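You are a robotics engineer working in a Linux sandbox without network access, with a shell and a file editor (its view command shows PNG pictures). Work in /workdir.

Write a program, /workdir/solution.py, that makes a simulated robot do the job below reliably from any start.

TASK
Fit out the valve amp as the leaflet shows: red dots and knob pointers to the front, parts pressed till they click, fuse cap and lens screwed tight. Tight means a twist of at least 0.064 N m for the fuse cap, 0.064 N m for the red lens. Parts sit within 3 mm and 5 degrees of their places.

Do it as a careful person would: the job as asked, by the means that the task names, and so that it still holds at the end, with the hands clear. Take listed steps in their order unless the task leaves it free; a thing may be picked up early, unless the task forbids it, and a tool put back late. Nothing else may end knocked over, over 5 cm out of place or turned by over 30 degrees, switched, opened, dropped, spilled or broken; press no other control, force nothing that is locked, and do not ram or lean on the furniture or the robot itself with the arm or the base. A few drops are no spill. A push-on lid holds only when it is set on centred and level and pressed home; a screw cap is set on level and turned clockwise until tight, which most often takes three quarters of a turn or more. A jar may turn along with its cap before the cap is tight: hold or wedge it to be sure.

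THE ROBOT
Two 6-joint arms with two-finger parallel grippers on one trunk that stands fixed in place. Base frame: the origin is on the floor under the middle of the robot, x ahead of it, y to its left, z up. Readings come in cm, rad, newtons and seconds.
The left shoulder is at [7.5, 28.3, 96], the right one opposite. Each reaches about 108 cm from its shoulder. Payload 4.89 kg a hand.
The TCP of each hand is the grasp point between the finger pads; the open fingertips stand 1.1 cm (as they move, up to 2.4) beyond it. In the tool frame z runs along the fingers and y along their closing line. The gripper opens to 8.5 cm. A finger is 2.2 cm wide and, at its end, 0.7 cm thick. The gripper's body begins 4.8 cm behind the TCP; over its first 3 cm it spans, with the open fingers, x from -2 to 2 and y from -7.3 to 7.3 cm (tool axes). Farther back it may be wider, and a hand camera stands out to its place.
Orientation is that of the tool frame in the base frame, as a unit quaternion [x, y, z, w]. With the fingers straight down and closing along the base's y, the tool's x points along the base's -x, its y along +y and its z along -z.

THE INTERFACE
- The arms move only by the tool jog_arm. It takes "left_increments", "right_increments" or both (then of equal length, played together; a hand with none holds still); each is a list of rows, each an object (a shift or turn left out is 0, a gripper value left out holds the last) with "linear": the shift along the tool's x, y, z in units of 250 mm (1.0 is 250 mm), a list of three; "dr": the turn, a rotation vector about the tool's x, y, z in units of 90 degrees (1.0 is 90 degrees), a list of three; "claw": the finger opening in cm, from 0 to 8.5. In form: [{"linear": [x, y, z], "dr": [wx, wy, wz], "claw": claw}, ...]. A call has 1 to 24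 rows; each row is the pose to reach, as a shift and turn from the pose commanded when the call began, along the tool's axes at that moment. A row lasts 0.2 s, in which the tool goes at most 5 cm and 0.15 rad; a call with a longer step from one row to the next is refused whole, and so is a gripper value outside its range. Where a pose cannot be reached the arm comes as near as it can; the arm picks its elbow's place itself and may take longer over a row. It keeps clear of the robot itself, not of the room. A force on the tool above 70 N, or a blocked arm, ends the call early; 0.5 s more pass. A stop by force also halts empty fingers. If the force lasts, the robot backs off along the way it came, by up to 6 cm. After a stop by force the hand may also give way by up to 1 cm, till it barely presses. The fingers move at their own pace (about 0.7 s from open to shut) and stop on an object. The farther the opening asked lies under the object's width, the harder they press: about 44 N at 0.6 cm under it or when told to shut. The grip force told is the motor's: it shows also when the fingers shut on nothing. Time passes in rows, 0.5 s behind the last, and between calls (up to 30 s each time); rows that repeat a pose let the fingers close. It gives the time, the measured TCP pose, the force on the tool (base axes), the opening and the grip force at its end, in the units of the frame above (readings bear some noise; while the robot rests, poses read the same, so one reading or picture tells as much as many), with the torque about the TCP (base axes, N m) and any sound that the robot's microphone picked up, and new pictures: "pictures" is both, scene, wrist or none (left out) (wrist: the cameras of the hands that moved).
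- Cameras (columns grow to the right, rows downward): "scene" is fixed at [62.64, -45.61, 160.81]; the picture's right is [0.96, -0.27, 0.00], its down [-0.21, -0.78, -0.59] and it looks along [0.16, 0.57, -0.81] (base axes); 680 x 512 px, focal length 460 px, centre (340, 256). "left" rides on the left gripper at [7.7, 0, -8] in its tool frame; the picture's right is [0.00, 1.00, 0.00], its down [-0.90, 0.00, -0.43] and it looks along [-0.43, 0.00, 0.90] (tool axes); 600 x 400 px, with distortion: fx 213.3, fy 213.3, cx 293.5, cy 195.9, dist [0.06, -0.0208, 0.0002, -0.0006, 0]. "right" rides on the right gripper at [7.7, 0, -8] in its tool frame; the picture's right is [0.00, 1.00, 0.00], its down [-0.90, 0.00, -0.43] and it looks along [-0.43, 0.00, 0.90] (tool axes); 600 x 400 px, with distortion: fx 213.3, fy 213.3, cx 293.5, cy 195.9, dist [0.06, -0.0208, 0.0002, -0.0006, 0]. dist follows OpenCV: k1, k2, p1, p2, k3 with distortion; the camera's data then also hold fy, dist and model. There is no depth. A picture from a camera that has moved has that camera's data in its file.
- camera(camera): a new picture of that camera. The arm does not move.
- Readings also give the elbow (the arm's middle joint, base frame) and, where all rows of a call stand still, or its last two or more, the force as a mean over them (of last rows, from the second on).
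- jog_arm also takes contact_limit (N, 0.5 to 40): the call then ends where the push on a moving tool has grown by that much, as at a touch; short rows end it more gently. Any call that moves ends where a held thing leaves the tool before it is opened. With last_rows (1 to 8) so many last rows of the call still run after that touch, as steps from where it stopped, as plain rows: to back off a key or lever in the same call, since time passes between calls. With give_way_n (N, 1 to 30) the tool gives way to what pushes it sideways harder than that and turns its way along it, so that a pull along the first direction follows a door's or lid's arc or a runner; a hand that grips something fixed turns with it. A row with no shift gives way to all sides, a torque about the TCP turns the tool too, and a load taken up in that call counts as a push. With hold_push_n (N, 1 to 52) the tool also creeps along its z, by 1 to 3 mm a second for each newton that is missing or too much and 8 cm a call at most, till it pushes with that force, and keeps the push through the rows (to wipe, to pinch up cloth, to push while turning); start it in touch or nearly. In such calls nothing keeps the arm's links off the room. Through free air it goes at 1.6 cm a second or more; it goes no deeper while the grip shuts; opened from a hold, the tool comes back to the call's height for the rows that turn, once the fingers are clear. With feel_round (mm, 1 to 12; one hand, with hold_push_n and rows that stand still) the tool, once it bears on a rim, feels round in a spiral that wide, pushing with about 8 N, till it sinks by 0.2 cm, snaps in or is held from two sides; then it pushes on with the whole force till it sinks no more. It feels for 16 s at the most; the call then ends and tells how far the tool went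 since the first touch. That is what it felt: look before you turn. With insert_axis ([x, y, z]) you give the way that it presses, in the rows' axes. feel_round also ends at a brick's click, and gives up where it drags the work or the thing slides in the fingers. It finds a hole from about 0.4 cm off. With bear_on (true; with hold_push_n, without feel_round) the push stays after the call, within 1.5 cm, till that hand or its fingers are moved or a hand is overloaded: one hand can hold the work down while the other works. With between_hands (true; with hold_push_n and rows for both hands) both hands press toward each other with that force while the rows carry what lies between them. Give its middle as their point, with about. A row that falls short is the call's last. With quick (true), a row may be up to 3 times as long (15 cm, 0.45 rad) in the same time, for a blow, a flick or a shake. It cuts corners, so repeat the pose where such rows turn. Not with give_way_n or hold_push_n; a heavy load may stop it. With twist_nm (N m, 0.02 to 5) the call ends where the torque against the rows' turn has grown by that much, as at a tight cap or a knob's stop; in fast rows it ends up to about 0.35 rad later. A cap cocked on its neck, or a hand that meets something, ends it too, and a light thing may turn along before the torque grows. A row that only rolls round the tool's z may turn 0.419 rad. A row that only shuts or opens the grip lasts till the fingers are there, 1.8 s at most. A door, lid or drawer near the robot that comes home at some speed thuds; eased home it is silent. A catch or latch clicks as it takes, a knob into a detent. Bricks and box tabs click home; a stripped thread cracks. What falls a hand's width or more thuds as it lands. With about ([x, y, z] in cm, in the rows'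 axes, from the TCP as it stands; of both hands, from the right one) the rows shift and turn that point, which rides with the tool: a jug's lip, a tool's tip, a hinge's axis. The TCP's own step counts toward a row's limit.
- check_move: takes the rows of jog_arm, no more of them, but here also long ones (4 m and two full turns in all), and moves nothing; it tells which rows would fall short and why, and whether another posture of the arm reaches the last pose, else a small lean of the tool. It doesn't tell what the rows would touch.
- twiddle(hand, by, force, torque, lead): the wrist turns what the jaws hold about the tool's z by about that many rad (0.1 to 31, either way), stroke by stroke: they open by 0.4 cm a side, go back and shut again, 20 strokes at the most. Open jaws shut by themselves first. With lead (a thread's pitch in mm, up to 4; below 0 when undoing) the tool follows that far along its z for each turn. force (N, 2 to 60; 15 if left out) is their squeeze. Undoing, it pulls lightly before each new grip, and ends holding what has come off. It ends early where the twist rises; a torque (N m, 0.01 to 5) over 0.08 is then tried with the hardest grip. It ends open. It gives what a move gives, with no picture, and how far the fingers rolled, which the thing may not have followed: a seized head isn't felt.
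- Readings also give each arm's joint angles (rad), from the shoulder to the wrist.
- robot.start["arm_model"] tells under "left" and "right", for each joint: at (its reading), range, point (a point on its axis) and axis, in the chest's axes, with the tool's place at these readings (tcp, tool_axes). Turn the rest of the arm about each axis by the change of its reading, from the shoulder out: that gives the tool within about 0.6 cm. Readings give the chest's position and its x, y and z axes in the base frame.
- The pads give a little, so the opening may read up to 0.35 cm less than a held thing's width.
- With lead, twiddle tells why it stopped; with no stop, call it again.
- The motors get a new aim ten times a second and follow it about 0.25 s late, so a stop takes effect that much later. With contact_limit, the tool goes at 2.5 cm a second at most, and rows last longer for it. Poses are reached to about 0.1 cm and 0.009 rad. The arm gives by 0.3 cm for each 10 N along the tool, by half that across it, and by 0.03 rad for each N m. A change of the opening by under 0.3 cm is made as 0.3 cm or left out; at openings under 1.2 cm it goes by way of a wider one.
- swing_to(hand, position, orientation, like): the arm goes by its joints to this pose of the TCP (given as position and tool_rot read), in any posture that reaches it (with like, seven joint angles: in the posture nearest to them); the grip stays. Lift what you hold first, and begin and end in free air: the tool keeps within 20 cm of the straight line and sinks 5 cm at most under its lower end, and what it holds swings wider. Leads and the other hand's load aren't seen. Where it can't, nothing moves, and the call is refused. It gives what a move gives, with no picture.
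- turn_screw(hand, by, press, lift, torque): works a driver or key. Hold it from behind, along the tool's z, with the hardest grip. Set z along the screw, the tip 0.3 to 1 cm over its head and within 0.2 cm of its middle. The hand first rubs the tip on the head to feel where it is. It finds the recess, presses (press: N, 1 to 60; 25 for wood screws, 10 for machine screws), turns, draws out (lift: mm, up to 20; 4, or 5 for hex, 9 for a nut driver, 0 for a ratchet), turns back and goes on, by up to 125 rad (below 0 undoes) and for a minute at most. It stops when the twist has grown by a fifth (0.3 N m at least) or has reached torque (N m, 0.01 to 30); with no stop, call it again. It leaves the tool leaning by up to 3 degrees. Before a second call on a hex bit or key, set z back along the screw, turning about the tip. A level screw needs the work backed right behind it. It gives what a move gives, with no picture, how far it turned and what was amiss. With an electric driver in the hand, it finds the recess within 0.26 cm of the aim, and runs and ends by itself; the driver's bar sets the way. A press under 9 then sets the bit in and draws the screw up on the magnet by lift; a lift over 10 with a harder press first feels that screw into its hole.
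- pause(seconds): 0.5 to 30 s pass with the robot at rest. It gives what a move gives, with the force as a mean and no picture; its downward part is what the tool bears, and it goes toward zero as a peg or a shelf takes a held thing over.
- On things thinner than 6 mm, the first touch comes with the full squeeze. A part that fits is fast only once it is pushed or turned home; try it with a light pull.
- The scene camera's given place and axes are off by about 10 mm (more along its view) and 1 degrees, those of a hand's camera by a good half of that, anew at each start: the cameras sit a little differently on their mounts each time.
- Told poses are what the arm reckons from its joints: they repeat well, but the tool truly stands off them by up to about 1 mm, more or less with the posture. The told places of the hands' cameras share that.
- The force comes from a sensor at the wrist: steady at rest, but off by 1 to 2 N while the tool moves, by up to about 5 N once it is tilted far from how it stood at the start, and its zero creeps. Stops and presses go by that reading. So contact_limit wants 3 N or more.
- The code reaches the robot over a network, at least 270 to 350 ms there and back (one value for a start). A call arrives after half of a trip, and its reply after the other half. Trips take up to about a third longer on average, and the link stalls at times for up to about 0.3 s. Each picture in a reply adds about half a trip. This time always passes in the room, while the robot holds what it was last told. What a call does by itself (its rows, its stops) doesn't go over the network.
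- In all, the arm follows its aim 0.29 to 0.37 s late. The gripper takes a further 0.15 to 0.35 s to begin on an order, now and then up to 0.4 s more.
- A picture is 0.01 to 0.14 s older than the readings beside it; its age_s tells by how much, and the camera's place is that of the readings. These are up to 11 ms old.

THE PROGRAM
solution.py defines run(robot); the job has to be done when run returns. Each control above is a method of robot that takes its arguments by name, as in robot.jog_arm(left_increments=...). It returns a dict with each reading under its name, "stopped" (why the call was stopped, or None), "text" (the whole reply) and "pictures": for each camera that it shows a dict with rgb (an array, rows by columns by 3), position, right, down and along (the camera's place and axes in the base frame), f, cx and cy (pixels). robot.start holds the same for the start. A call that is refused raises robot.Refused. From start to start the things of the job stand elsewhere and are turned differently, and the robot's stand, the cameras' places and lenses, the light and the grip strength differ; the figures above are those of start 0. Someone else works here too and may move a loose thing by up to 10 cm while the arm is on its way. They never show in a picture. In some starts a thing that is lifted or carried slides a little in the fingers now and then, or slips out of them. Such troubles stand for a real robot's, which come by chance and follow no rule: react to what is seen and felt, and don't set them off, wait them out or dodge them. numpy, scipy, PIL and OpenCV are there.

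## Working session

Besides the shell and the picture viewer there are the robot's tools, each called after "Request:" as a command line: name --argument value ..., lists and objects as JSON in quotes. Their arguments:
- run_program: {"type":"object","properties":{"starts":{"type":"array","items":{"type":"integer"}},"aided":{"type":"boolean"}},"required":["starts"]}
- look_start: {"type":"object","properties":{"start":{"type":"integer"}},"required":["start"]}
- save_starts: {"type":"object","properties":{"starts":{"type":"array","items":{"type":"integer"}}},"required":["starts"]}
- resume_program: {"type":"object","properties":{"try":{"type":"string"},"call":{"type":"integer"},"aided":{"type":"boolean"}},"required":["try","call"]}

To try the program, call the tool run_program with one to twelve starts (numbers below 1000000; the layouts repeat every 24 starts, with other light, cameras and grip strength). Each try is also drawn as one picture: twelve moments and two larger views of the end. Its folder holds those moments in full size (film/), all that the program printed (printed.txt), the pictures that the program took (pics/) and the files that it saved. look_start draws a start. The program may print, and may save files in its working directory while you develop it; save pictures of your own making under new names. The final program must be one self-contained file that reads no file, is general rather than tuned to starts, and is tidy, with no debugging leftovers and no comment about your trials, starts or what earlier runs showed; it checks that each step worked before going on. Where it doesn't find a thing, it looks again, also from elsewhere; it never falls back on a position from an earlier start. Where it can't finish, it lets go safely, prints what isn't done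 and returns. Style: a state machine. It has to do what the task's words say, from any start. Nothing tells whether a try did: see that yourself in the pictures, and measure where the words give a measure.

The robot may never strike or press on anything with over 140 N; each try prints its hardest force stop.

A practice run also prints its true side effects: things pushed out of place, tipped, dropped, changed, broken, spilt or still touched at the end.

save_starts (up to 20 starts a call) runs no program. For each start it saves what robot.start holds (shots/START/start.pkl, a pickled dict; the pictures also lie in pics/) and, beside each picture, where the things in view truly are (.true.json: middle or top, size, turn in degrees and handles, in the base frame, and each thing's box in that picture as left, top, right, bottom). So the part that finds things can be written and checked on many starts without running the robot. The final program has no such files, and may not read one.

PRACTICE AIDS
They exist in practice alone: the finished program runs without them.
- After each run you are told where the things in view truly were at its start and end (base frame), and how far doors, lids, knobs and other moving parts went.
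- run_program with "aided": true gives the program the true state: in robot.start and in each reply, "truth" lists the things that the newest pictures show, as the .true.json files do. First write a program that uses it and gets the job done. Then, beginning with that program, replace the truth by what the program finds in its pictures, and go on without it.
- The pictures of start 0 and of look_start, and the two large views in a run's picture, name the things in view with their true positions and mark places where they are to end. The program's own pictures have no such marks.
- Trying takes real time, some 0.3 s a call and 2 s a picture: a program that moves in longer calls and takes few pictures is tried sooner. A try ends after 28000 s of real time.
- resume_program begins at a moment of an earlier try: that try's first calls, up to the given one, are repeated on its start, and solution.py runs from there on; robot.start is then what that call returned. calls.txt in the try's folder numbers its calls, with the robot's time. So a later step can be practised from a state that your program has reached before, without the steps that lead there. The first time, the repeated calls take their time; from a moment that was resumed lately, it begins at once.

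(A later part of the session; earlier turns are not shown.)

```bash
cd /workdir && cat src/g_fitter.py
```

```text
# ---------------------------------------------------------------- the job

# A look is a point on the bench, the way from it to the camera (both in the amp's frame) and the distance.
DOT_LOOKS = [((0, 4, 0), (-0.5, 0.1, 1), 24), ((0, 4, 0), (-0.3, 0.55, 1), 20), ((0, 4, 0), (-0.45, -0.35, 1), 20),
             ((0, -2, 0), (-0.2, 0, 1), 18), ((0, 7, 0), (-0.7, 0, 1), 18)]
DOT_ROLLS = (0, -75, 75, 40, -40)
BENCH_LOOKS = [((0, 30, -4), (-0.8, -0.1, 1), 27), ((2, 30, -4), (0, 0, 1), 28), ((2, 44, -5), (-0.1, -0.2, 1), 27),
               ((-4, 44, -5), (-0.6, 0, 1), 27), ((-14, 28, -5), (-0.3, 0, 1), 27),
               ((0, -26, -4), (-0.8, 0.1, 1), 27), ((0, -26, -4), (0, 0, 1), 28), ((12, -26, -5), (-0.3, 0.2, 1), 27),
               ((12, -34, -5), (-0.3, -0.5, 1), 27), ((-6, -40, -5), (-0.3, -0.2, 1), 27)]
SETBACKS_PER_PART, CLEAR_MARK, TIGHT = 14, 0.13, 0.064


@dataclass
class Strokes:
    """The hand's strokes at a screwed part: from the roll `first` to `last` about the tool's pose `centre`.

    `surplus` adds up by how much the twist was above TIGHT at each small step since the last free stroke."""
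    centre: np.ndarray
    first: float
    last: float
    turned: float = 0.0
    surplus: float = 0.0

    def at(self, roll):
        return self.centre @ turn("z", roll)

    def roll(self, tool):
        return heading(axis_of(inverse(self.centre) @ tool, "x"))

    def follow(self, start, tool, force):
        """Count a stroke, and move the centre towards the thread's axis by how the stroke pulled the tool aside."""
        stroke = self.roll(tool) - start
        self.turned += stroke
        if stroke > 30:
            self.surplus = 0.0
            pull = (origin(tool) - origin(self.centre) + 0.01 * force) * [1, 1, 0]
            self.centre = shift(*0.25 * (pull - np.cross(UP, pull) / np.tan(np.radians(stroke / 2)))) @ self.centre


class Fitter:
    """The state machine: each state is a method that does one step, checks it and returns the next state."""

    def __init__(self, robot):
        self.bench = Bench()
        self.rig, self.planner = Rig(robot, self.bench), Planner(self.bench)
        self.jobs = [(kind, seat) for kind in ORDER for seat in kind.seats]
        self.start_views = [self.rig.view(name, picture) for name, picture in robot.start["pictures"].items()]
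        self.views, self.wrong_amps, self.mistaken = [], [], []
        self.hand = self.part = self.plan = self.last_seen = self.sightings = self.as_gripped = self.strokes = None
        self.setbacks = self.searches = self.moves = 0
        self.amp_found = False

    def run(self):
        state = self.find_amp
        while state:
            try:
                state = state()
            except Setback as setback:
                print(f"{state.__name__}: {setback}")
                self.setbacks, self.moves = self.setbacks + 1, 0
                self.planner.boldness = 0.7 * min(self.setbacks, 5)
                state = self.recover if self.setbacks < SETBACKS_PER_PART else self.give_up

    @property
    def seat(self):
        return self.bench.seat(*self.jobs[0])

    @property
    def held(self):
        """The held part in the base frame."""
        held = self.rig.held[self.hand]
        return replace(held, pose=self.rig.tool(self.hand) @ held.pose)

    def nearest_hand(self, point):
        return min(self.planner.hands, key=lambda hand: length(point - shoulder(hand)))

    def look_at_bench(self, hand, point, way, distance, roll=0):
        amp = self.bench.amp
        return self.rig.look(hand, place(amp, [point])[0], amp[:3, :3] @ way, distance,
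                             axis_of(amp @ turn("z", 180 + roll), "x"))

    # ------------------------------------------------------------ states: finding things

    def find_amp(self):
        """Find the amp, and calibrate both hands' cameras on its red dots."""
        bench, sightings, hands = self.bench, [], []
        bench.amp = guess_amp(self.start_views, self.wrong_amps)
        if bench.amp is None:
            return self.give_up
        for hand in sorted(SIDE, key=lambda hand: length(origin(bench.amp) - shoulder(hand))):
            found = []
            for (point, way, distance), roll in zip(DOT_LOOKS, DOT_ROLLS):
                view = len(found) < 3 and self.look_at_bench(
                    hand, point, np.multiply(way, [1, SIDE[hand], 1]), distance, roll * SIDE[hand])
                dots, pixels = match_dots(view, bench.amp, bench.solids(), 4.5) if view else ([], [])
                if len(dots) >= 5:
                    found.append((view, dots, pixels))
                    bench.amp = adjust(bench.amp, sightings + found, [self.rig.cameras[name] for name in hands + [hand]])
            if len(found) >= 2:
                sightings, hands = sightings + found, hands + [hand]
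        if not hands:
            self.wrong_amps.append(bench.amp)
            self.start_views = [self.rig.view("scene"), *self.start_views]
            raise Setback("the amp is not where it seemed to be")
        self.planner.hands, self.sightings, self.amp_found = hands, sightings, True
        return self.survey

    def survey(self):
        """Look over the whole bench, each time from somewhat different places."""
        bench, views = self.bench, []
        looks = [(self.nearest_hand(place(bench.amp, [point])[0]), point, way, distance)
                 for point, way, distance in BENCH_LOOKS + ([] if self.sightings else DOT_LOOKS[1:4])]
        for hand, point, way, distance in sorted(looks, key=lambda look: look[0] in self.rig.parked):
            other = min(self.searches, 1) * RANDOM.normal(size=(2, 3)) * [1, 1, 0]
            views.append(self.look_at_bench(hand, point + 5 * other[0], way + 0.3 * other[1], distance))
        self.views, self.last_seen = [view for view in views if view], None
        if self.sightings:
            self.views += [view for view, _, _ in self.sightings]
            self.calibrate()
        if not bench.leaflet:
            bench.find_leaflet(self.views)
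        return self.take_stock

    def calibrate(self):
        """Refine the amp's pose and the cameras' places and colours by the first survey's pictures."""
        bench, cameras = self.bench, [self.rig.cameras[hand] for hand in self.planner.hands]
        sightings = [(view, *match_dots(view, bench.amp, bench.solids(), 0.6)) for view in self.views]
        bench.amp = adjust(bench.amp, [one for one in sightings if len(one[1]) >= 3], cameras)
        for view in self.views:
            view.relocate()
        for camera in cameras:
            camera.grey = tray_grey([view for view in self.views if view.camera is camera], bench.amp, bench.solids())
        self.sightings = None

    def look_around(self):
        """Look, from several sides, around the place where a part was last seen."""
        middle = place(inverse(self.bench.amp), [self.last_seen])[0] * [1, 1, 0] + [0, 0, FOAM]
        hand, ways = self.nearest_hand(self.last_seen), outward(np.array([180, 100, 260, 0]) + RANDOM.uniform(-30, 30))
        views = [self.look_at_bench(hand, middle + 3 * way, 0.45 * way + UP, 24) for way in ways]
        self.views = [view for view in views if view]
        return self.take_stock

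    def take_stock(self):
        """Find every part that is still to be fitted, and look closely at the doubtful ones."""
        bench, mistakes = self.bench, len(self.mistaken)
        while True:
            doubtful = [part for kind in PLAINEST_FIRST for part in self.gather(kind)]
            if not any(map(bench.missing, ORDER)):
                bench.unseen = None
            mistaken = [part for part in sorted(doubtful, key=lambda part: part.middle[1]) if self.is_mistaken(part)]
            self.mistaken += mistaken
            if not mistaken or len(self.mistaken) > mistakes + 5:
                break
        if not any(map(bench.missing, ORDER)):
            if not bench.backdrop:
                bench.keep_backdrop(self.views)
            self.searches = 0
            return self.choose
        self.searches += 1
        if self.searches == 3:
            self.mistaken, bench.backdrop = [], []
        can_go_on = any(part.kind is self.jobs[0][0] for part in bench.loose)
        if self.searches <= (3 if can_go_on else 5):
            return self.look_around if self.last_seen is not None and self.searches == 1 else self.survey
        if not can_go_on:
            print(f"can't find a {self.jobs[0][0].name}")
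            return self.give_up
        bench.unseen, self.searches = None, 0
        return self.choose

    def gather(self, kind):
        """Note down the missing parts of a kind that the views show. Gives those that need a closer look."""
        bench, found, rival = self.bench, [], 0

        def is_new(part):
            return not any(map(part.overlaps, bench.loose + [other for other in self.mistaken if other.kind is kind]))

        if bench.missing(kind):
            bench.loose += list(filter(is_new, bench.in_holes(kind, self.views)))[:bench.missing(kind)]
        for part in filter(is_new, bench.search(kind, self.views, self.last_seen) if bench.missing(kind) else []):
            if not bench.missing(kind):
                rival = part.merit
                break
            found.append(bench.polish(part, self.views))
            bench.loose.append(found[-1])
        for view in self.views + [one.view for one in bench.backdrop]:
            view.maps.clear()
        return [part for part in found if part.merit - oddness(kind, part.spot) < max(PLAIN, rival + 0.06)]

    def is_mistaken(self, part):
        with suppress(Setback):
            return not self.examine(self.nearest_hand(part.middle), part)

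    def examine(self, hand, part):
        """Take close pictures of a part and fit it anew. Gives the pictures, or none if the part isn't there."""
        kind, bench = part.kind, self.bench
        front = heading(shoulder(hand) - part.middle)
        if part.stance == LYING:
            along = heading(axis_of(part.pose, "z"))
            sides = [along + np.clip(wrap(front - along), -25, 25), front,
                     along + 180 + np.clip(wrap(front - along - 180), -25, 25)]
        else:
            front = heading(-axis_of(bench.amp, "x"))
            sides = [front - 40, front + 40]
        views, found = [], None
        for side in sides + [front - 90, front + 90, front]:
            way = (0.3 if side == front else 0.8) * outward(side) + UP
            views += filter(None, [self.rig.look(hand, part.middle, way, 13 + 0.8 * kind.height)])
            if len(views) >= len(sides):
                found = bench.best_fit(part, views)
                if found.merit < FAINT or found.lead > 0.05:
                    break
        if not views:
            raise Setback(f"can't get a look at the {kind.name}")
        found = found or bench.best_fit(part, views)
        if found.merit < FAINT:
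            bench.loose.remove(part)
            return []
        part.pose, part.spot, part.merit, part.marked = found.pose, found.spot, found.merit, False
        return views

    def read_mark(self, hand, part, views):
        """Find the dot or pointer of a standing part, going round it; if it doesn't show, it's on the far side."""
        front = heading(-axis_of(self.bench.amp, "x"))
        for side in (0, 100, -100, 160, -160, None):
            degrees, clarity = find_mark(part.kind, part.pose, self.bench.evidence(views, part))
            if clarity > (0.3 if part.kind in (SMALL_VALVE, KNOB) else 0.18) or side is None:
                break
            views += filter(None, [self.rig.look(hand, part.middle, outward(front + side) + UP, 16)])
        part.marked = clarity > 0.08
        if not part.marked:
            degrees = heading(-unit(place(inverse(part.pose), [view.eye for view in views])).sum(0))
        part.pose = part.pose @ turn("z", degrees)

    # ------------------------------------------------------------ states: moving a part

    def choose(self):
        """Choose a part of the kind that is next: one that is in the seat's way, else the easiest to pick up."""
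        if not self.jobs:
            return self.finish
        parts = [part for part in self.bench.loose if part.kind is self.jobs[0][0]]
        if not parts:
            return self.survey
        parts = [part for part in parts if clearance(part.balls, [self.seat.solid]) < 0.5] or parts
        strains = {part: self.planner.strains(part, part) for part in parts}
        if self.part not in parts or self.setbacks:
            self.part = min(parts, key=lambda part: strains[part].min())
        direct = strains[self.part].min(2) + np.minimum(self.planner.at_seat(self.seat, self.part).min(2), 6)
        self.hand = self.planner.hands[direct.min(1).argmin()] if np.isfinite(direct.min()) else self.nearest_hand(
            self.part.middle)
        return self.inspect

    def inspect(self):
        """Look closely at the part and at what lies around it, and plan its move."""
        part = self.part
        if part.misses >= (3 if part.merit < PLAIN else 5):
            self.mistaken.append(part)
            self.lose(part)
            return self.survey
        views = self.examine(self.hand, part)
        if not views:
            return self.lose(part)
        for other in self.bench.vanished(views):
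            if other is not part and not self.examine(self.hand, other):
                return self.lose(other)
        if part.kind.mark and part.stance in (UPRIGHT, IN_HOLE):
            self.read_mark(self.hand, part, views)
        self.plan = self.planner.plan(part, self.seat)
        if np.isinf(self.plan.cost) or (part.misses % 3 == 2 and part.stance == LYING):
            self.plan = min(self.plan, self.planner.rescue(part), key=lambda plan: plan.cost)
        self.moves += 1
        if np.isinf(self.plan.cost) or self.moves > 8:
            part.misses += 1
            raise Setback(f"no way to move the {part.kind.name}")
        self.hand, self.views = self.plan.hand, views
        return self.pick

    def lose(self, part):
        """A part is not where it was: look for it."""
        print(f"the {part.kind.name} is no longer where it was")
        self.bench.loose = [other for other in self.bench.loose if other is not part]
        self.bench.unseen = FALLEN_CAGE_ZONE if part.kind is CAGE else CLUTTER_ZONE
        self.last_seen, self.searches = part.middle, 0
        return self.look_around

    def pick(self):
        rig, hand, part, plan = self.rig, self.hand, self.part, self.plan
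        tool = part.pose @ plan.grasp
        opening = self.planner.opening(plan.width, tool, part)
        part.misses += 1
        rig.travel(hand, tool @ shift(z=-BACK_OFF), opening)
        evidence = self.bench.evidence([rig.still_view(hand)], part)
        in_sight = evidence[0].shows(part.balls[:, :3]).mean() > 0.5
        if in_sight and part.misses == 1 and judge(part.kind, part.pose[None], evidence, 1.5)[0] < 0.05:
            raise Setback(f"the {part.kind.name} does not show at its place")
        reply = rig.slide(hand, tool, 0.5, contact_limit=7)
        short = length(origin(rig.tool(hand)) - origin(tool))
        if short < 0.35:
            if not reply["stopped"]:
                rig.settle(hand, tool)
            rig.grip(hand, max(plan.width - 0.8, 0))
            if self.holds_firmly():
                return self.lift
            rig.grip(hand, opening)
        rig.slide(hand, tool @ shift(z=-BACK_OFF))
        raise Setback(f"missed the {part.kind.name}" if short < 0.35 else f"touched something at the {part.kind.name}")

    def lift(self):
        rig, hand, part = self.rig, self.hand, self.part
        rise = self.bench.rise(part, part)
        self.bench.loose.remove(part)
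        rig.held[hand] = replace(part, pose=inverse(self.plan.grasp))
        self.as_gripped = rig.held[hand].pose, rig.view(hand)
        rig.slide(hand, shift(z=rise) @ rig.tool(hand), 0.8)
        if rig.pinches(hand) and not self.holds_firmly():
            return self.put_back
        self.check_hold()
        return self.carry

    def put_back(self):
        """The lifted part hangs by the fingertips: set it down where it came from."""
        print(f"the {self.part.kind.name} is about to slip out")
        self.plan.target = self.part
        self.rig.lower(self.hand, self.height_over_target())
        return self.set_down

    def holds_firmly(self):
        return 0.96 * self.plan.width - 0.3 < self.rig.readings[self.hand + "_finger_gap"] < 1.04 * self.plan.width + 0.4

    def check_hold(self):
        if not self.holds_firmly():
            raise Setback(f"the {self.held.kind.name} has slipped")

    def above_target(self):
        """The tool's pose that holds the part over its target."""
        target = self.plan.target
        return shift(z=self.bench.rise(target)) @ target.pose @ inverse(self.rig.held[self.hand].pose)

    def carry(self):
        self.rig.travel(self.hand, self.above_target())
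        self.check_hold()
        return self.line_up

    def line_up(self):
        """See how the part sits in the fingers and where the amp is, and correct for both."""
        rig, hand, target = self.rig, self.hand, self.plan.target
        view = rig.still_view(hand)
        self.follow_slip(view)
        if target.spot is None and target.kind.mark:
            self.follow_mark(view)
        dots, pixels = match_dots(view, self.bench.amp, self.bench.solids() + [self.held.solid], 1.2)
        if len(dots) >= 3:
            amp = adjust(self.bench.amp, [(view, dots, pixels)])
            if length(place(amp, dots) - place(self.bench.amp, dots)).mean() > 0.15:
                target.pose, self.bench.amp = amp @ inverse(self.bench.amp) @ target.pose, amp
        tool = target.pose @ inverse(rig.held[hand].pose)
        strain = self.planner.strain(hand, self.plan.width + 0.5, tool[None], self.bench.rise(target),
                                     self.bench.obstacles(), -0.1)
        if np.isinf(strain[0]):
            raise Setback(f"the {target.kind.name} does not sit right in the fingers")
        rig.slide(hand, self.above_target())
        rig.settle(hand, self.above_target())
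        return self.enter

    def follow_slip(self, view):
        held = self.rig.held[self.hand]
        pose = None if held.kind in FEATURELESS else find_slip(held.kind, *self.as_gripped, view)
        if pose is not None:
            print(f"the {held.kind.name} has slid in the fingers")
            held.pose = pose

    def follow_mark(self, view):
        """Measure where the held part's mark points."""
        held = self.held
        degrees, clarity = find_mark(held.kind, shift(*centre_line(view, held)) @ held.pose, [Evidence(view, [])])
        if clarity < CLEAR_MARK or abs(degrees) > 20:
            raise Setback(f"the mark on the {held.kind.name} does not show at its place")
        in_hand = self.rig.held[self.hand]
        since_gripped = degrees + heading(axis_of(inverse(self.as_gripped[0]) @ in_hand.pose, "x"))
        in_hand.pose = in_hand.pose @ turn("z", degrees - np.clip(0.6 * since_gripped, -held.kind.haze, held.kind.haze))

    def height_over_target(self):
        return self.held.pose[2, 3] - self.plan.target.pose[2, 3]

    def felt_at(self, height):
        """The part is felt to be this high over its target: it has slid in the fingers by the difference."""
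        pose = shift(z=height - self.height_over_target()) @ self.held.pose
        self.rig.held[self.hand].pose = inverse(self.rig.tool(self.hand)) @ pose

    def enter(self):
        """Lower the part onto its target, feeling for the way in where it catches."""
        rig, hand, target = self.rig, self.hand, self.plan.target
        kind, to_seat = target.kind, target.spot is None
        flat = not to_seat and target.stance != IN_HOLE
        near_enough = kind.lead_in if to_seat else 1.0 if flat else 0.55
        rig.clicked, free = False, rig.force(hand)
        if not rig.lower(hand, self.height_over_target() + 1.8)["stopped"]:
            raise Setback(f"the {kind.name} meets nothing at its place")
        self.check_hold()
        if to_seat and self.height_over_target() > 0.3:
            rig.press(hand, 11, self.height_over_target())
        if self.height_over_target() < -0.25:
            self.felt_at(0)
        elif self.height_over_target() > near_enough and not rig.clicked and not flat:
            if kind is not SHIELD and self.height_over_target() < 2.2 and rig.is_hemmed_in(hand):
                self.felt_at(near_enough / 2)
            elif rig.feel_round(hand, 2 if to_seat and kind is CAPACITOR else 4):
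                rig.lower(hand, self.height_over_target() + 0.5)
            rig.give_way(hand, free)
        if self.height_over_target() > near_enough and not rig.clicked:
            raise Setback(f"the {kind.name} catches on something")
        if self.height_over_target() < -1:
            raise Setback(f"the {kind.name} goes past its place")
        if not to_seat:
            return self.set_down
        return self.start_thread if kind in SCREWED else self.release if kind is FUSE else self.press_home

    def square_up(self):
        """Turn the part, where it stands in its seat, till its mark is straight to the front."""
        rig, hand = self.rig, self.hand
        for _ in range(3 if self.held.kind.mark and not rig.clicked else 0):
            self.follow_mark(rig.still_view(hand))
            askew = wrap(heading(axis_of(self.plan.target.pose, "x")) - heading(axis_of(self.held.pose, "x")))
            if abs(askew) < 1:
                break
            axis = shift(*origin(self.held.pose))
            rig.slide(hand, axis @ turn("z", askew) @ inverse(axis) @ rig.tool(hand))

    def set_down(self):
        self.part = replace(self.plan.target, merit=PLAIN, misses=0)
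        self.let_go()
        self.bench.loose.append(self.part)
        return self.choose

    def let_go(self):
        rig, hand = self.rig, self.hand
        rig.grip(hand, self.planner.opening(self.plan.width, rig.tool(hand)))
        rig.held[hand] = None
        rig.slide(hand, rig.tool(hand) @ shift(z=-BACK_OFF), 0.8)

    def press_home(self):
        """Press the part till it clicks."""
        self.square_up()
        height = self.height_over_target()
        self.rig.press(self.hand, 55, height + 0.4)
        if self.rig.clicked:
            return self.release
        self.felt_at(height)
        with suppress(Setback):
            self.square_up()
        return self.press_on_top

    def press_on_top(self):
        """The fingers slide on the part before it clicks: press on its top with their tips."""
        rig, hand, seat = self.rig, self.hand, self.seat
        held, holding = rig.held[hand], rig.tool(hand)
        opening = self.planner.opening(self.plan.width, holding)
        self.let_go()
        tips = pose_of(holding[:3, :3], origin(seat.pose) + (seat.kind.height + 2) * UP) @ shift(z=0.2 - fingertip(0))
        back = rig.tool(hand)
        rig.slide(hand, shift(z=max(tips[2, 3] - back[2, 3], 0) + 1) @ back)
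        rig.slide(hand, tips)
        rig.grip(hand, 0)
        if rig.lower(hand, 3)["stopped"]:
            rig.press(hand, 58, 1)
        rig.slide(hand, tips)
        if rig.clicked:
            return self.count_fitted
        rig.grip(hand, opening)
        rig.slide(hand, back)
        rig.slide(hand, holding, 0.5, contact_limit=7)
        rig.grip(hand, max(self.plan.width - 0.8, 0))
        rig.held[hand] = replace(held, pose=inverse(rig.tool(hand)) @ seat.pose)
        raise Setback(f"the {seat.kind.name} does not click home")

    def start_thread(self):
        """Find out how far the hand can roll about the part, among its neighbours."""
        centre = self.rig.tool(self.hand)
        self.strokes = Strokes(centre, *self.planner.free_rolls(self.hand, centre, self.plan.width + 0.9))
        if self.strokes.last - self.strokes.first < 15:
            raise Setback(f"no room to turn the {self.held.kind.name}")
        return self.screw

    def screw(self):
        """Turn the part clockwise by a stroke, and take a new grip."""
        rig, hand, strokes = self.rig, self.hand, self.strokes
        start = strokes.roll(rig.tool(hand))
        stopped = rig.slide(hand, strokes.at(strokes.last), twist_nm=0.06)["stopped"]
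        strokes.follow(start, rig.tool(hand), rig.force(hand))
        self.regrip(strokes.first)
        if strokes.turned > 6 * 360:
            raise Setback(f"the {self.held.kind.name} does not get tight")
        return self.tighten if stopped else self.screw

    def regrip(self, roll):
        rig, hand = self.rig, self.hand
        rig.grip(hand, self.plan.width + 0.9)
        rig.slide(hand, self.strokes.at(roll))
        rig.grip(hand, self.plan.width - 0.8)
        self.check_hold()

    def tighten(self):
        """Turn on, little by little, till the part has borne well over the twist that makes it tight."""
        rig, hand, strokes = self.rig, self.hand, self.strokes
        rig.grip(hand, self.plan.width + 0.9)
        zero = np.mean([rig.twist(hand) for _ in range(4)])
        rig.grip(hand, self.plan.width - 0.8)
        for _ in range(10):
            rig.jog(hand, rig.tool(hand) @ turn("z", [0.5, 1, 1.5]))
            strokes.turned += 1.5
            strokes.surplus += max(rig.twist(hand) - zero - TIGHT, 0)
            if strokes.surplus > 4 * TIGHT:
                return self.release if strokes.turned > 240 else self.unscrew
        return self.screw

    def unscrew(self):
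        """The part got tight too early, so it sits cocked: turn it back off its thread."""
        strokes = self.strokes
        for _ in range(int((strokes.turned + 120) / (strokes.last - strokes.first)) + 1):
            self.regrip(strokes.last)
            self.rig.slide(self.hand, strokes.at(strokes.first))
        raise Setback(f"the {self.held.kind.name} sat cocked on its thread")

    def release(self):
        self.let_go()
        return self.count_fitted

    def count_fitted(self):
        kind, seat = self.jobs.pop(0)
        print(f"{kind.name} fitted")
        self.bench.fitted.append(Part(kind, inverse(self.bench.amp) @ self.bench.seat(kind, seat).pose))
        self.setbacks = self.moves = self.planner.boldness = 0
        return self.choose

    # ------------------------------------------------------------ states: setbacks and the end

    def recover(self):
        """After a setback: put aside what is held, or look for what was dropped, and start the part anew."""
        rig, hand = self.rig, self.hand
        if not self.amp_found:
            return self.find_amp
        if not (hand and rig.held[hand]):
            return self.survey if self.bench.unseen else self.choose
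        held = self.held
        rig.slide(hand, shift(z=self.bench.rise(held)) @ rig.tool(hand), 0.8)
        if not rig.pinches(hand):
            rig.held[hand] = None
            return self.lose(held)
        self.follow_slip(rig.still_view(hand))
        rather = UPRIGHT if self.plan.target.spot is None and self.holds_firmly() else LYING
        width = self.plan.width if self.holds_firmly() else rig.gap(hand)
        plan = self.planner.put_aside(hand, rig.held[hand], width, rather=rather)
        if np.isinf(plan.cost):
            raise Setback(f"no place to put down the {held.kind.name}")
        self.plan = plan
        return self.carry

    def give_up(self):
        print("not done:", ", ".join(kind.name for kind, _ in self.jobs))
        self.jobs = []
        if self.hand and self.rig.held[self.hand]:
            with suppress(Setback):
                self.rig.lower(self.hand, self.held.middle[2] - PLATE_HEIGHT - TABLE)
                self.let_go()
        return self.finish

    def finish(self):
        for hand in sorted(SIDE, key=lambda hand: hand != self.hand) if self.bench.amp is not None else ():
            with suppress(Setback):
                self.rig.park(hand)


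def run(robot):
    Fitter(robot).run()
```

```bash
cd /workdir && cat src/d_bench.py
```

```text
# ---------------------------------------------------------------- what is known of the bench

UPRIGHT, LYING, INVERTED, IN_HOLE = range(4)
CELL, CORNER, CELLS = 0.25, np.array([-26.0, -56.0]), (232, 464)
FAINT, PLAIN = 0.17, 0.34


@dataclass(eq=False)
class Part:
    """A part with its pose. `spot` tells how it rests (see `resting`), `merit` how well it was seen
    there, `lead` how much better than with its ends swapped, `marked` whether the pose's x axis is known
    to point at its dot or pointer, and `misses` how often a hand has failed to take it from there."""
    kind: Kind
    pose: np.ndarray
    spot: np.ndarray = None
    merit: float = 0.0
    lead: float = 1.0
    marked: bool = False
    misses: int = 0

    @property
    def stance(self):
        return self.spot[3]

    @property
    def middle(self):
        return place(self.pose, [self.kind.height / 2 * UP])[0]

    @property
    def solid(self):
        return self.kind.solid.moved(self.pose)

    @property
    def balls(self):
        return place_balls(self.pose, self.kind.balls)

    def overlaps(self, other):
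        depth = -min(clearance(self.balls, [other.solid]), clearance(other.balls, [self.solid]))
        return depth > min(0.5, self.kind.radius)


@lru_cache(None)
def rest_map(radius, rolling):
    """How high a disc (or, if `rolling`, the lowest point of a ball) rests at each cell of the amp's frame."""
    if radius:
        cells = int(radius / CELL)
        away = CELL * np.hypot(*np.ogrid[-cells:cells + 1, -cells:cells + 1])
        bulge = (np.sqrt(np.maximum(radius ** 2 - away ** 2, 0)) - radius) * rolling
        return grey_dilation(rest_map(0, False), footprint=away <= radius, structure=bulge)
    points = vectors(*(CORNER[:, None, None] + CELL * np.indices(CELLS)), 0)
    heights = np.full(CELLS, TABLE, np.float32)
    for solid in AMP_SOLIDS + TRAY_SOLIDS:
        under = solid.distance(points + origin(solid.pose) * UP) <= 0
        heights[under] = np.maximum(heights[under], origin(solid.pose)[2] + solid.half[2])
    return heights


def level_at(points, radius=0, rolling=False):
    cells = np.clip((points[..., :2] - CORNER) / CELL, 0, np.array(CELLS) - 1)
    return sample(rest_map(radius, rolling), cells[..., ::-1])


def resting(kind, spots):
    """Poses, in the amp's frame, for spots: rows of x, y, heading, stance, extra height and extra pitch."""
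    x, y, yaw, stance, rise, pitch = np.asarray(spots, float).T
    centre, arm = vectors(x, y, 0), 0.3 * kind.height
    points = np.array([centre + offset * outward(yaw) for offset in (-arm, 0, arm)])
    rolled, below = level_at(points, kind.radius, True), level_at(centre)
    tail, middle, head = np.where(rolled > below + 2.5, below, rolled)
    slope = np.clip(np.degrees(np.arctan2(head - tail, 2 * arm)), -15, 15) * (middle < (head + tail) / 2 + 0.3)
    foot = level_at(centre + kind.radius * outward(yaw + 90)) if kind is CAGE else level_at(centre, 0.4)
    holes, sunk = np.array([*kind.holes, *kind.seats]), stance == IN_HOLE
    foot[sunk] = holes[length(centre[sunk, None, :2] - holes[:, :2]).argmin(1), 2]
    z = np.where(stance == LYING, np.maximum(middle, (head + tail) / 2) + kind.radius, foot + kind.height / 2)
    tip = np.select([stance == LYING, stance == INVERTED], [90 - slope, 180]) + pitch
    return shift(x, y, z + rise) @ turn("z", yaw) @ turn("y", tip) @ shift(z=-kind.height / 2)


def flipped(spot):
    """The same spot with the part's ends swapped."""
    x, y, yaw, stance, rise, pitch = spot
    if stance == LYING:
        return np.array([x, y, yaw + 180, stance, rise, -pitch])
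    return np.array([x, y, yaw, {UPRIGHT: INVERTED, INVERTED: UPRIGHT, IN_HOLE: IN_HOLE}[stance], rise, pitch])


def oddness(kind, spots):
    """Loose parts are seldom on the amp or close behind it, or far from the holes that they come in."""
    astray = np.min([length(spots[..., :2] - hole[:2]) for hole in kind.holes] or [0], 0)
    return 0.1 * ((np.abs(spots[..., 0] - 0.7) < 11.7) & (np.abs(spots[..., 1]) < 16.5)) + 0.004 * astray


def least_merit(kind, spot):
    """The cage's bars are easily mimicked, and so is a cream knob on the amp's cream plate."""
    return FAINT * (1.75 if kind is CAGE else 2 if kind is KNOB and oddness(kind, spot) else 1)


def hole_spots(holes):
    return np.reshape([(x, y, 180, IN_HOLE, 0, 0) for x, y, _ in holes], (-1, 6))


def seat_spots(kind, seat):
    """A part that has dropped into its seat stands or leans there."""
    yaw, pitch = np.c_[grid(range(0, 360, 45), (12, 36)), (180, 0)]
    x, y, _ = (seat + 0.3 * kind.height * np.sin(np.radians(pitch))[:, None] * outward(yaw)).T
    return vectors(x, y, yaw, IN_HOLE, 0.3, pitch)


class Bench:
    """The amp, the leaflet and the parts, as far as they are known. Fitted parts are in the amp's frame.

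    `unseen` is the room in which there may be parts that have not been found yet, and `backdrop`
    shows the bench without its parts."""

    def __init__(self):
        self.amp, self.leaflet, self.unseen = None, None, CLUTTER_ZONE
        self.loose, self.fitted, self.backdrop = [], [], []

    def solids(self, but=None):
        solids = [solid.moved(self.amp) for solid in AMP_SOLIDS + TRAY_SOLIDS + [part.solid for part in self.fitted]]
        return solids + [part.solid for part in self.loose if part is not but] + [self.leaflet] * bool(self.leaflet)

    def obstacles(self, but=None):
        guards = [WALL] + [LEAFLET_ZONE] * (not self.leaflet) + [self.unseen] * bool(self.unseen)
        return self.solids(but) + [solid.moved(self.amp) for solid in guards]

    def evidence(self, views, but=None):
        solids = self.solids(but)
        return [Evidence(view, solids) for view in views]

    def keep_backdrop(self, views):
        """Keep these views with the parts blanked out, to tell a lost part from the bench's own patterns."""
        blanks = [replace(part.solid, half=part.solid.half + 0.8) for part in self.loose]
        self.backdrop = [Evidence(view, self.solids() + blanks) for view in views]

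    def mimicry(self, kind, poses, blur=0, stride=1):
        """How much the bench itself looks like a part at these poses."""
        return 0.8 * np.maximum(judge(kind, poses, self.backdrop, blur, stride) - 0.04, 0)

    def missing(self, kind):
        return len(kind.seats) - sum(part.kind is kind for part in self.loose + self.fitted)

    def has_room(self, part):
        """Whether the part is clear of the fitted ones, but for one that it covers in its seat."""
        part = replace(part, pose=inverse(self.amp) @ part.pose)
        return not any(part.overlaps(other) for other in self.fitted if part.stance != IN_HOLE or other.kind is part.kind)

    def parts_at(self, kind, spots, merits=None):
        merits = np.zeros(len(spots)) if merits is None else merits
        return [Part(kind, *values) for values in zip(self.amp @ resting(kind, spots), spots, merits)]

    def seat(self, kind, place_on_amp):
        """The part as it is to sit, with its mark to the front."""
        return Part(kind, self.amp @ shift(*place_on_amp) @ turn("z", 90 if kind is CAGE else 180))

    def rise(self, part, but=None):
        """How far the part has to go straight up to be clear of what is around it."""
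        rises = np.arange(12, 1.9, -0.25)
        room = clearance(place_balls(shift(z=rises) @ part.pose, part.kind.balls), self.solids(but))
        return rises[np.minimum.accumulate(room) > 0.9].min(initial=rises[0])

    def stands(self, kind, stance, but=None):
        """Free places where a part can be set down, the roomiest first. It is never laid where it could roll off."""
        others = [part.solid for part in self.loose if part is not but]
        if stance == UPRIGHT and kind.holes:
            holes = self.parts_at(kind, hole_spots(kind.holes))
            return [part for part in holes if clearance(part.balls, others) > 0.4]
        headings = (0, 90) if stance == LYING or kind is CAGE else (180,)
        spots = vectors(*grid(np.arange(-11, 11.1, 0.5), np.arange(-38, 39), headings), stance, 0, 0)
        balls = place_balls(resting(kind, spots), kind.balls)
        highest = FOAM if stance == LYING else 0
        flat = level_at(balls, 0.5 if kind is CAGE else 0.9).max(1) < np.minimum(level_at(balls).min(1), highest) + 0.05
        spots, balls = spots[flat], balls[flat]
        balls[..., :3] = place(self.amp, balls[..., :3])
        room = np.minimum(clearance(balls, others, 4), clearance(balls + [0, 0, 4, 0], self.solids(but), 4))
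        chosen = []
        for i in np.argsort(0.02 * spots[:, 0] - room):
            alike = spots[chosen][spots[chosen, 2] == spots[i, 2]]
            if room[i] > 1.2 and not (length(alike[:, :2] - spots[i, :2]) < 7).any():
                chosen.append(i)
        spots = spots[chosen[:12]]
        return self.parts_at(kind, np.r_[spots, spots + [0, 0, 180, 0, 0, 0]] if stance == LYING else spots)

    def find_leaflet(self, views):
        def poses(rows):
            return self.amp @ shift(rows[:, 0], rows[:, 1], TABLE) @ turn("z", 90 + rows[:, 2]) @ turn("x", rows[:, 3])

        evidence = self.evidence(views)
        rows = vectors(*grid(np.arange(13, 32), np.arange(-12, 16), np.arange(-24, 25, 3)), 30)
        rows = rows[np.argsort(-judge(LEAFLET, poses(rows), evidence, 4))[:10]]
        rows, merits = climb(lambda rows: judge(LEAFLET, poses(rows), evidence, 2), rows, [0.5, 0.5, 1.5, 2])
        if merits.max() > PLAIN:
            self.leaflet = box((-21.3, 21.3), (-2, 0.3), (0, 30)).moved(poses(rows)[merits.argmax()])

    def likely_spots(self, kind, evidence, near, reach):
        """A grid of ways that the part may stand or lie, where the pictures show its colour and some edge."""
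        step = float(np.clip(0.45 * kind.radius, 0.25, 1))
        x, y = grid(np.arange(-22, 32 if self.backdrop else 27, step), np.arange(-52, 59, step))
        floor = place(self.amp, vectors(x, y, TABLE + 3))
        wanted = np.ones(len(x), bool)
        if self.leaflet:
            along, ahead, _ = place(inverse(self.leaflet.pose), floor).T
            wanted = (ahead > 2) | (np.abs(along) > 22)
        if near is not None:
            wanted &= length((floor - near)[:, :2]) < reach
        for part in self.fitted:
            wanted &= part.solid.distance(vectors(x, y, part.middle[2])) > 0
        x, y = x[wanted], y[wanted]
        paints = set(kind.look.table[1]) - set(EDGES)
        ways = [(UPRIGHT, range(0, 180, 10))] if kind is CAGE else [
            (UPRIGHT, [0]), (LYING, range(0, 360, 15 if kind.height > 3 else 30)), *[(INVERTED, [0])] * kind.flat_topped]
        spots = []
        for stance, headings in ways:
            middles = place(self.amp @ resting(kind, vectors(x, y, 0, stance, 0, 0)), [kind.height / 2 * UP])[:, 0]
            votes = np.zeros((3, len(x)))
            for one in evidence:
                pixels = one.view.project(middles)
                colour = np.max([one.view.read(paint, 1.5, pixels) for paint in paints], 0)
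                votes += np.array([np.ones(len(x)), colour, sample(one.view.busy, pixels / 2)]) * (
                    one.shows(middles, pixels) / length(middles - one.view.eye) ** 2)
            likely = np.flatnonzero((votes[1] > -0.25 * votes[0]) & (votes[2] > 0.3 * votes[0]))
            index, yaw = grid(likely, headings)
            spots.append(vectors(x[index.astype(int)], y[index.astype(int)], yaw, stance, 0, 0))
        return np.concatenate(spots)

    def refine(self, kind, spots, evidence):
        """Let the spots move to where the pictures fit best; gives parts, best first."""
        loose = (spots[:, 3] == LYING) | (spots[:, 5] != 0)
        swings = (loose | (kind is CAGE)) * 18 / max(kind.height, 2)
        free = vectors(0.25, 0.25, swings * np.where(spots[:, 3] == LYING, 1, 1 + 6 * loose), 0,
                       0.08 * loose + 0.03, 0.7 * swings * loose)[:, None]
        free *= np.clip(kind.radius, 0.6, 1.3) * np.where(spots[:, 3] == IN_HOLE, 0.4, 1)[:, None, None]

        def merit(rows, blur):
            doubt = 0.03 * (rows[:, 4] / 0.3) ** 2 + 0.02 * (rows[:, 5] / 8) ** 2
            return judge(kind, self.amp @ resting(kind, rows), evidence, blur) - np.minimum(doubt, 0.03 + 0.15 * doubt)

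        spots = climb(lambda rows: merit(rows, 1.5), spots, 1.2 * free, 3, 24)[0]
        spots, merits = climb(lambda rows: merit(rows, 0), spots, 0.4 * free, 4, 32)
        return sorted(self.parts_at(kind, spots, merits), key=lambda part: -part.merit)

    def in_holes(self, kind, views):
        """The parts of this kind that stand in their holes."""
        parts = self.refine(kind, hole_spots(kind.holes), self.evidence(views)) if kind.holes else []
        return [part for part in parts if part.merit > 0.8 * FAINT]

    def search(self, kind, views, near=None, reach=14, but=None):
        """Places where a part of this kind may be, the likeliest first: anywhere, or near a point."""
        evidence = self.evidence(views, but)
        spots = self.likely_spots(kind, evidence, near, reach)
        if not len(spots):
            return []

        def doubt(rows):
            poses = self.amp @ resting(kind, rows)
            return oddness(kind, rows) + self.mimicry(kind, poses, blur, stride) - judge(kind, poses, evidence, blur, stride)

        blur = 1.5 if kind is FUSE else 2.5
        for stride, keep in ((5, 3000), (1, 600)):
            spots = spots[np.argsort(in_batches(doubt, spots, 20000))[:keep]]
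        chosen = spots[:1]
        for spot in spots:
            alike = chosen[(chosen[:, 3] == spot[3]) & (np.abs(wrap(chosen[:, 2] - spot[2])) < 50)]
            if len(chosen) < min(3 * reach, 36) and not (length(alike[:, :2] - spot[:2]) < kind.radius).any():
                chosen = np.r_[chosen, [spot]]
        if near is not None:
            below = [seat for seat in kind.seats if length((place(self.amp, [seat])[0] - near)[:2]) < 2]
            chosen = np.concatenate([chosen, *[seat_spots(kind, seat) for seat in below]])
        parts = [self.doubted(part, evidence) for part in self.refine(kind, chosen, evidence) if part.merit > FAINT]
        parts = [replace(part, merit=part.merit - self.mimicry(kind, part.pose[None])[0]) for part in parts]
        parts = [part for part in parts if part.merit > least_merit(kind, part.spot) and self.has_room(part)]
        return sorted(parts, key=lambda part: oddness(kind, part.spot) - part.merit)

    def polish(self, part, views, but=None):
        """The part as these views show it at about its spot, whichever way round that is."""
        kind, evidence = part.kind, self.evidence(views, but or part)
        along = np.r_[outward(part.spot[2])[:2], 0, 0, 0, 0] * (part.stance == LYING) * min(0.1 * kind.height, 0.7)
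        spots = np.array([part.spot + step * along for step in (-2, -1, 0, 0, 1, 2)])
        uneven = np.ptp(level_at(part.spot[:3] + kind.radius * outward(np.arange(0, 360, 30)))) > 0.3
        if part.stance in (UPRIGHT, INVERTED) and uneven and kind is not CAGE:
            spots = np.r_[spots, vectors(*part.spot[:2], np.arange(0, 360, 45), part.stance, 0, 8)]
        ways = [self.refine(kind, spots, evidence)[0]]
        if part.stance == IN_HOLE or kind in (CAGE, FUSE) or (part.stance == UPRIGHT and not kind.flat_topped):
            return ways[0]
        ways += self.refine(kind, np.array([flipped(spot) for spot in spots]), evidence)[:1]
        merits = [way.merit + (0.3 * bore_shows(kind, way.pose, evidence) if kind.bore else 0) for way in ways]
        return replace(self.doubted(ways[np.argmax(merits)], evidence), lead=np.ptp(merits))

    def best_fit(self, part, views):
        """The part as these close views show it, even if it rests otherwise than was thought, or a little aside."""
        fits = [self.polish(part, views)]
        aside = length((hole_spots(part.kind.holes) - fits[0].spot)[:, :2]).min(initial=1)
        centred = part.stance == IN_HOLE and aside < 0.35
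        if fits[0].merit < (1.4 * FAINT if centred else PLAIN):
            others = self.search(part.kind, views, part.middle, 5, part)
            others = [other for other in others if not any(other.overlaps(p) for p in self.loose if p is not part)]
            fits += [self.polish(other, views, part) for other in others[:1] if other.merit > fits[0].merit + 0.03]
        return self.grounded(max(fits, key=lambda fit: fit.merit))

    def grounded(self, part):
        """A tiny part that has fallen over lies flat on the ground, unless the pictures clearly say otherwise."""
        rise, pitch = np.abs(part.spot[4:])
        if part.kind in TINY and part.stance in (LYING, INVERTED) and rise < 0.2 and pitch < 8:
            spot = np.r_[part.spot[:4], 0, 0]
            return replace(part, spot=spot, pose=self.amp @ resting(part.kind, [spot])[0])
        return part

    def doubted(self, part, evidence):
        """A shield gets less merit if the views agree on a flat pattern where it should hide the ground."""
        if part.kind is not SHIELD:
            return part
        steps = np.arange(-1, 1, 1 / 40) * (part.kind.height / 2 + 3)
        ground = vectors(*np.meshgrid(part.spot[0] + steps, part.spot[1] + steps), 0)
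        ground = place(self.amp, ground + level_at(ground)[..., None] * UP)
        patterns = []
        for one in sorted(evidence, key=lambda one: length(one.view.eye - part.middle))[:5]:
            tones = sample(one.view.tones, one.view.project(ground))
            rays = unit(ground - one.view.eye).reshape(-1, 3).astype(np.float32)
            hidden = np.isfinite(part.solid.depth(one.view.eye, rays)).reshape(ground.shape[:2])
            patterns.append((cv2.GaussianBlur(tones, (0, 0), 1) - cv2.GaussianBlur(tones, (0, 0), 4),
                             cv2.dilate(hidden.astype(np.uint8), np.ones((5, 5))) > 0,
                             cv2.erode(one.shows(ground).astype(np.uint8), np.ones((7, 7))) > 0))
        alike = total = 1e-6
        for (first, hidden, seen), (second, also_hidden, also_seen) in combinations(patterns, 2):
            these = (hidden | also_hidden) & seen & also_seen
            alike += (first[these] * second[these]).sum()
            total += np.sqrt((first[these] ** 2).sum() * (second[these] ** 2).sum()) + 0.3
        return replace(part, merit=part.merit - 0.5 * max(alike / (total + 1) - 0.55, 0))

    def vanished(self, views):
        """The loose parts that these views should show well, but don't."""
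        gone = []
        for part in self.loose:
            close = [view for view in views if length(view.eye - part.middle) < 30]
            balls = part.balls[:, :3]
            evidence = [one for one in self.evidence(close, part) if one.shows(balls + 0.3 * UP).mean() > 0.6]
            if len(evidence) > 1 and part.kind is not FUSE and judge(part.kind, part.pose[None], evidence, 1.5)[0] < 0.08:
                gone.append(part)
        return gone
```

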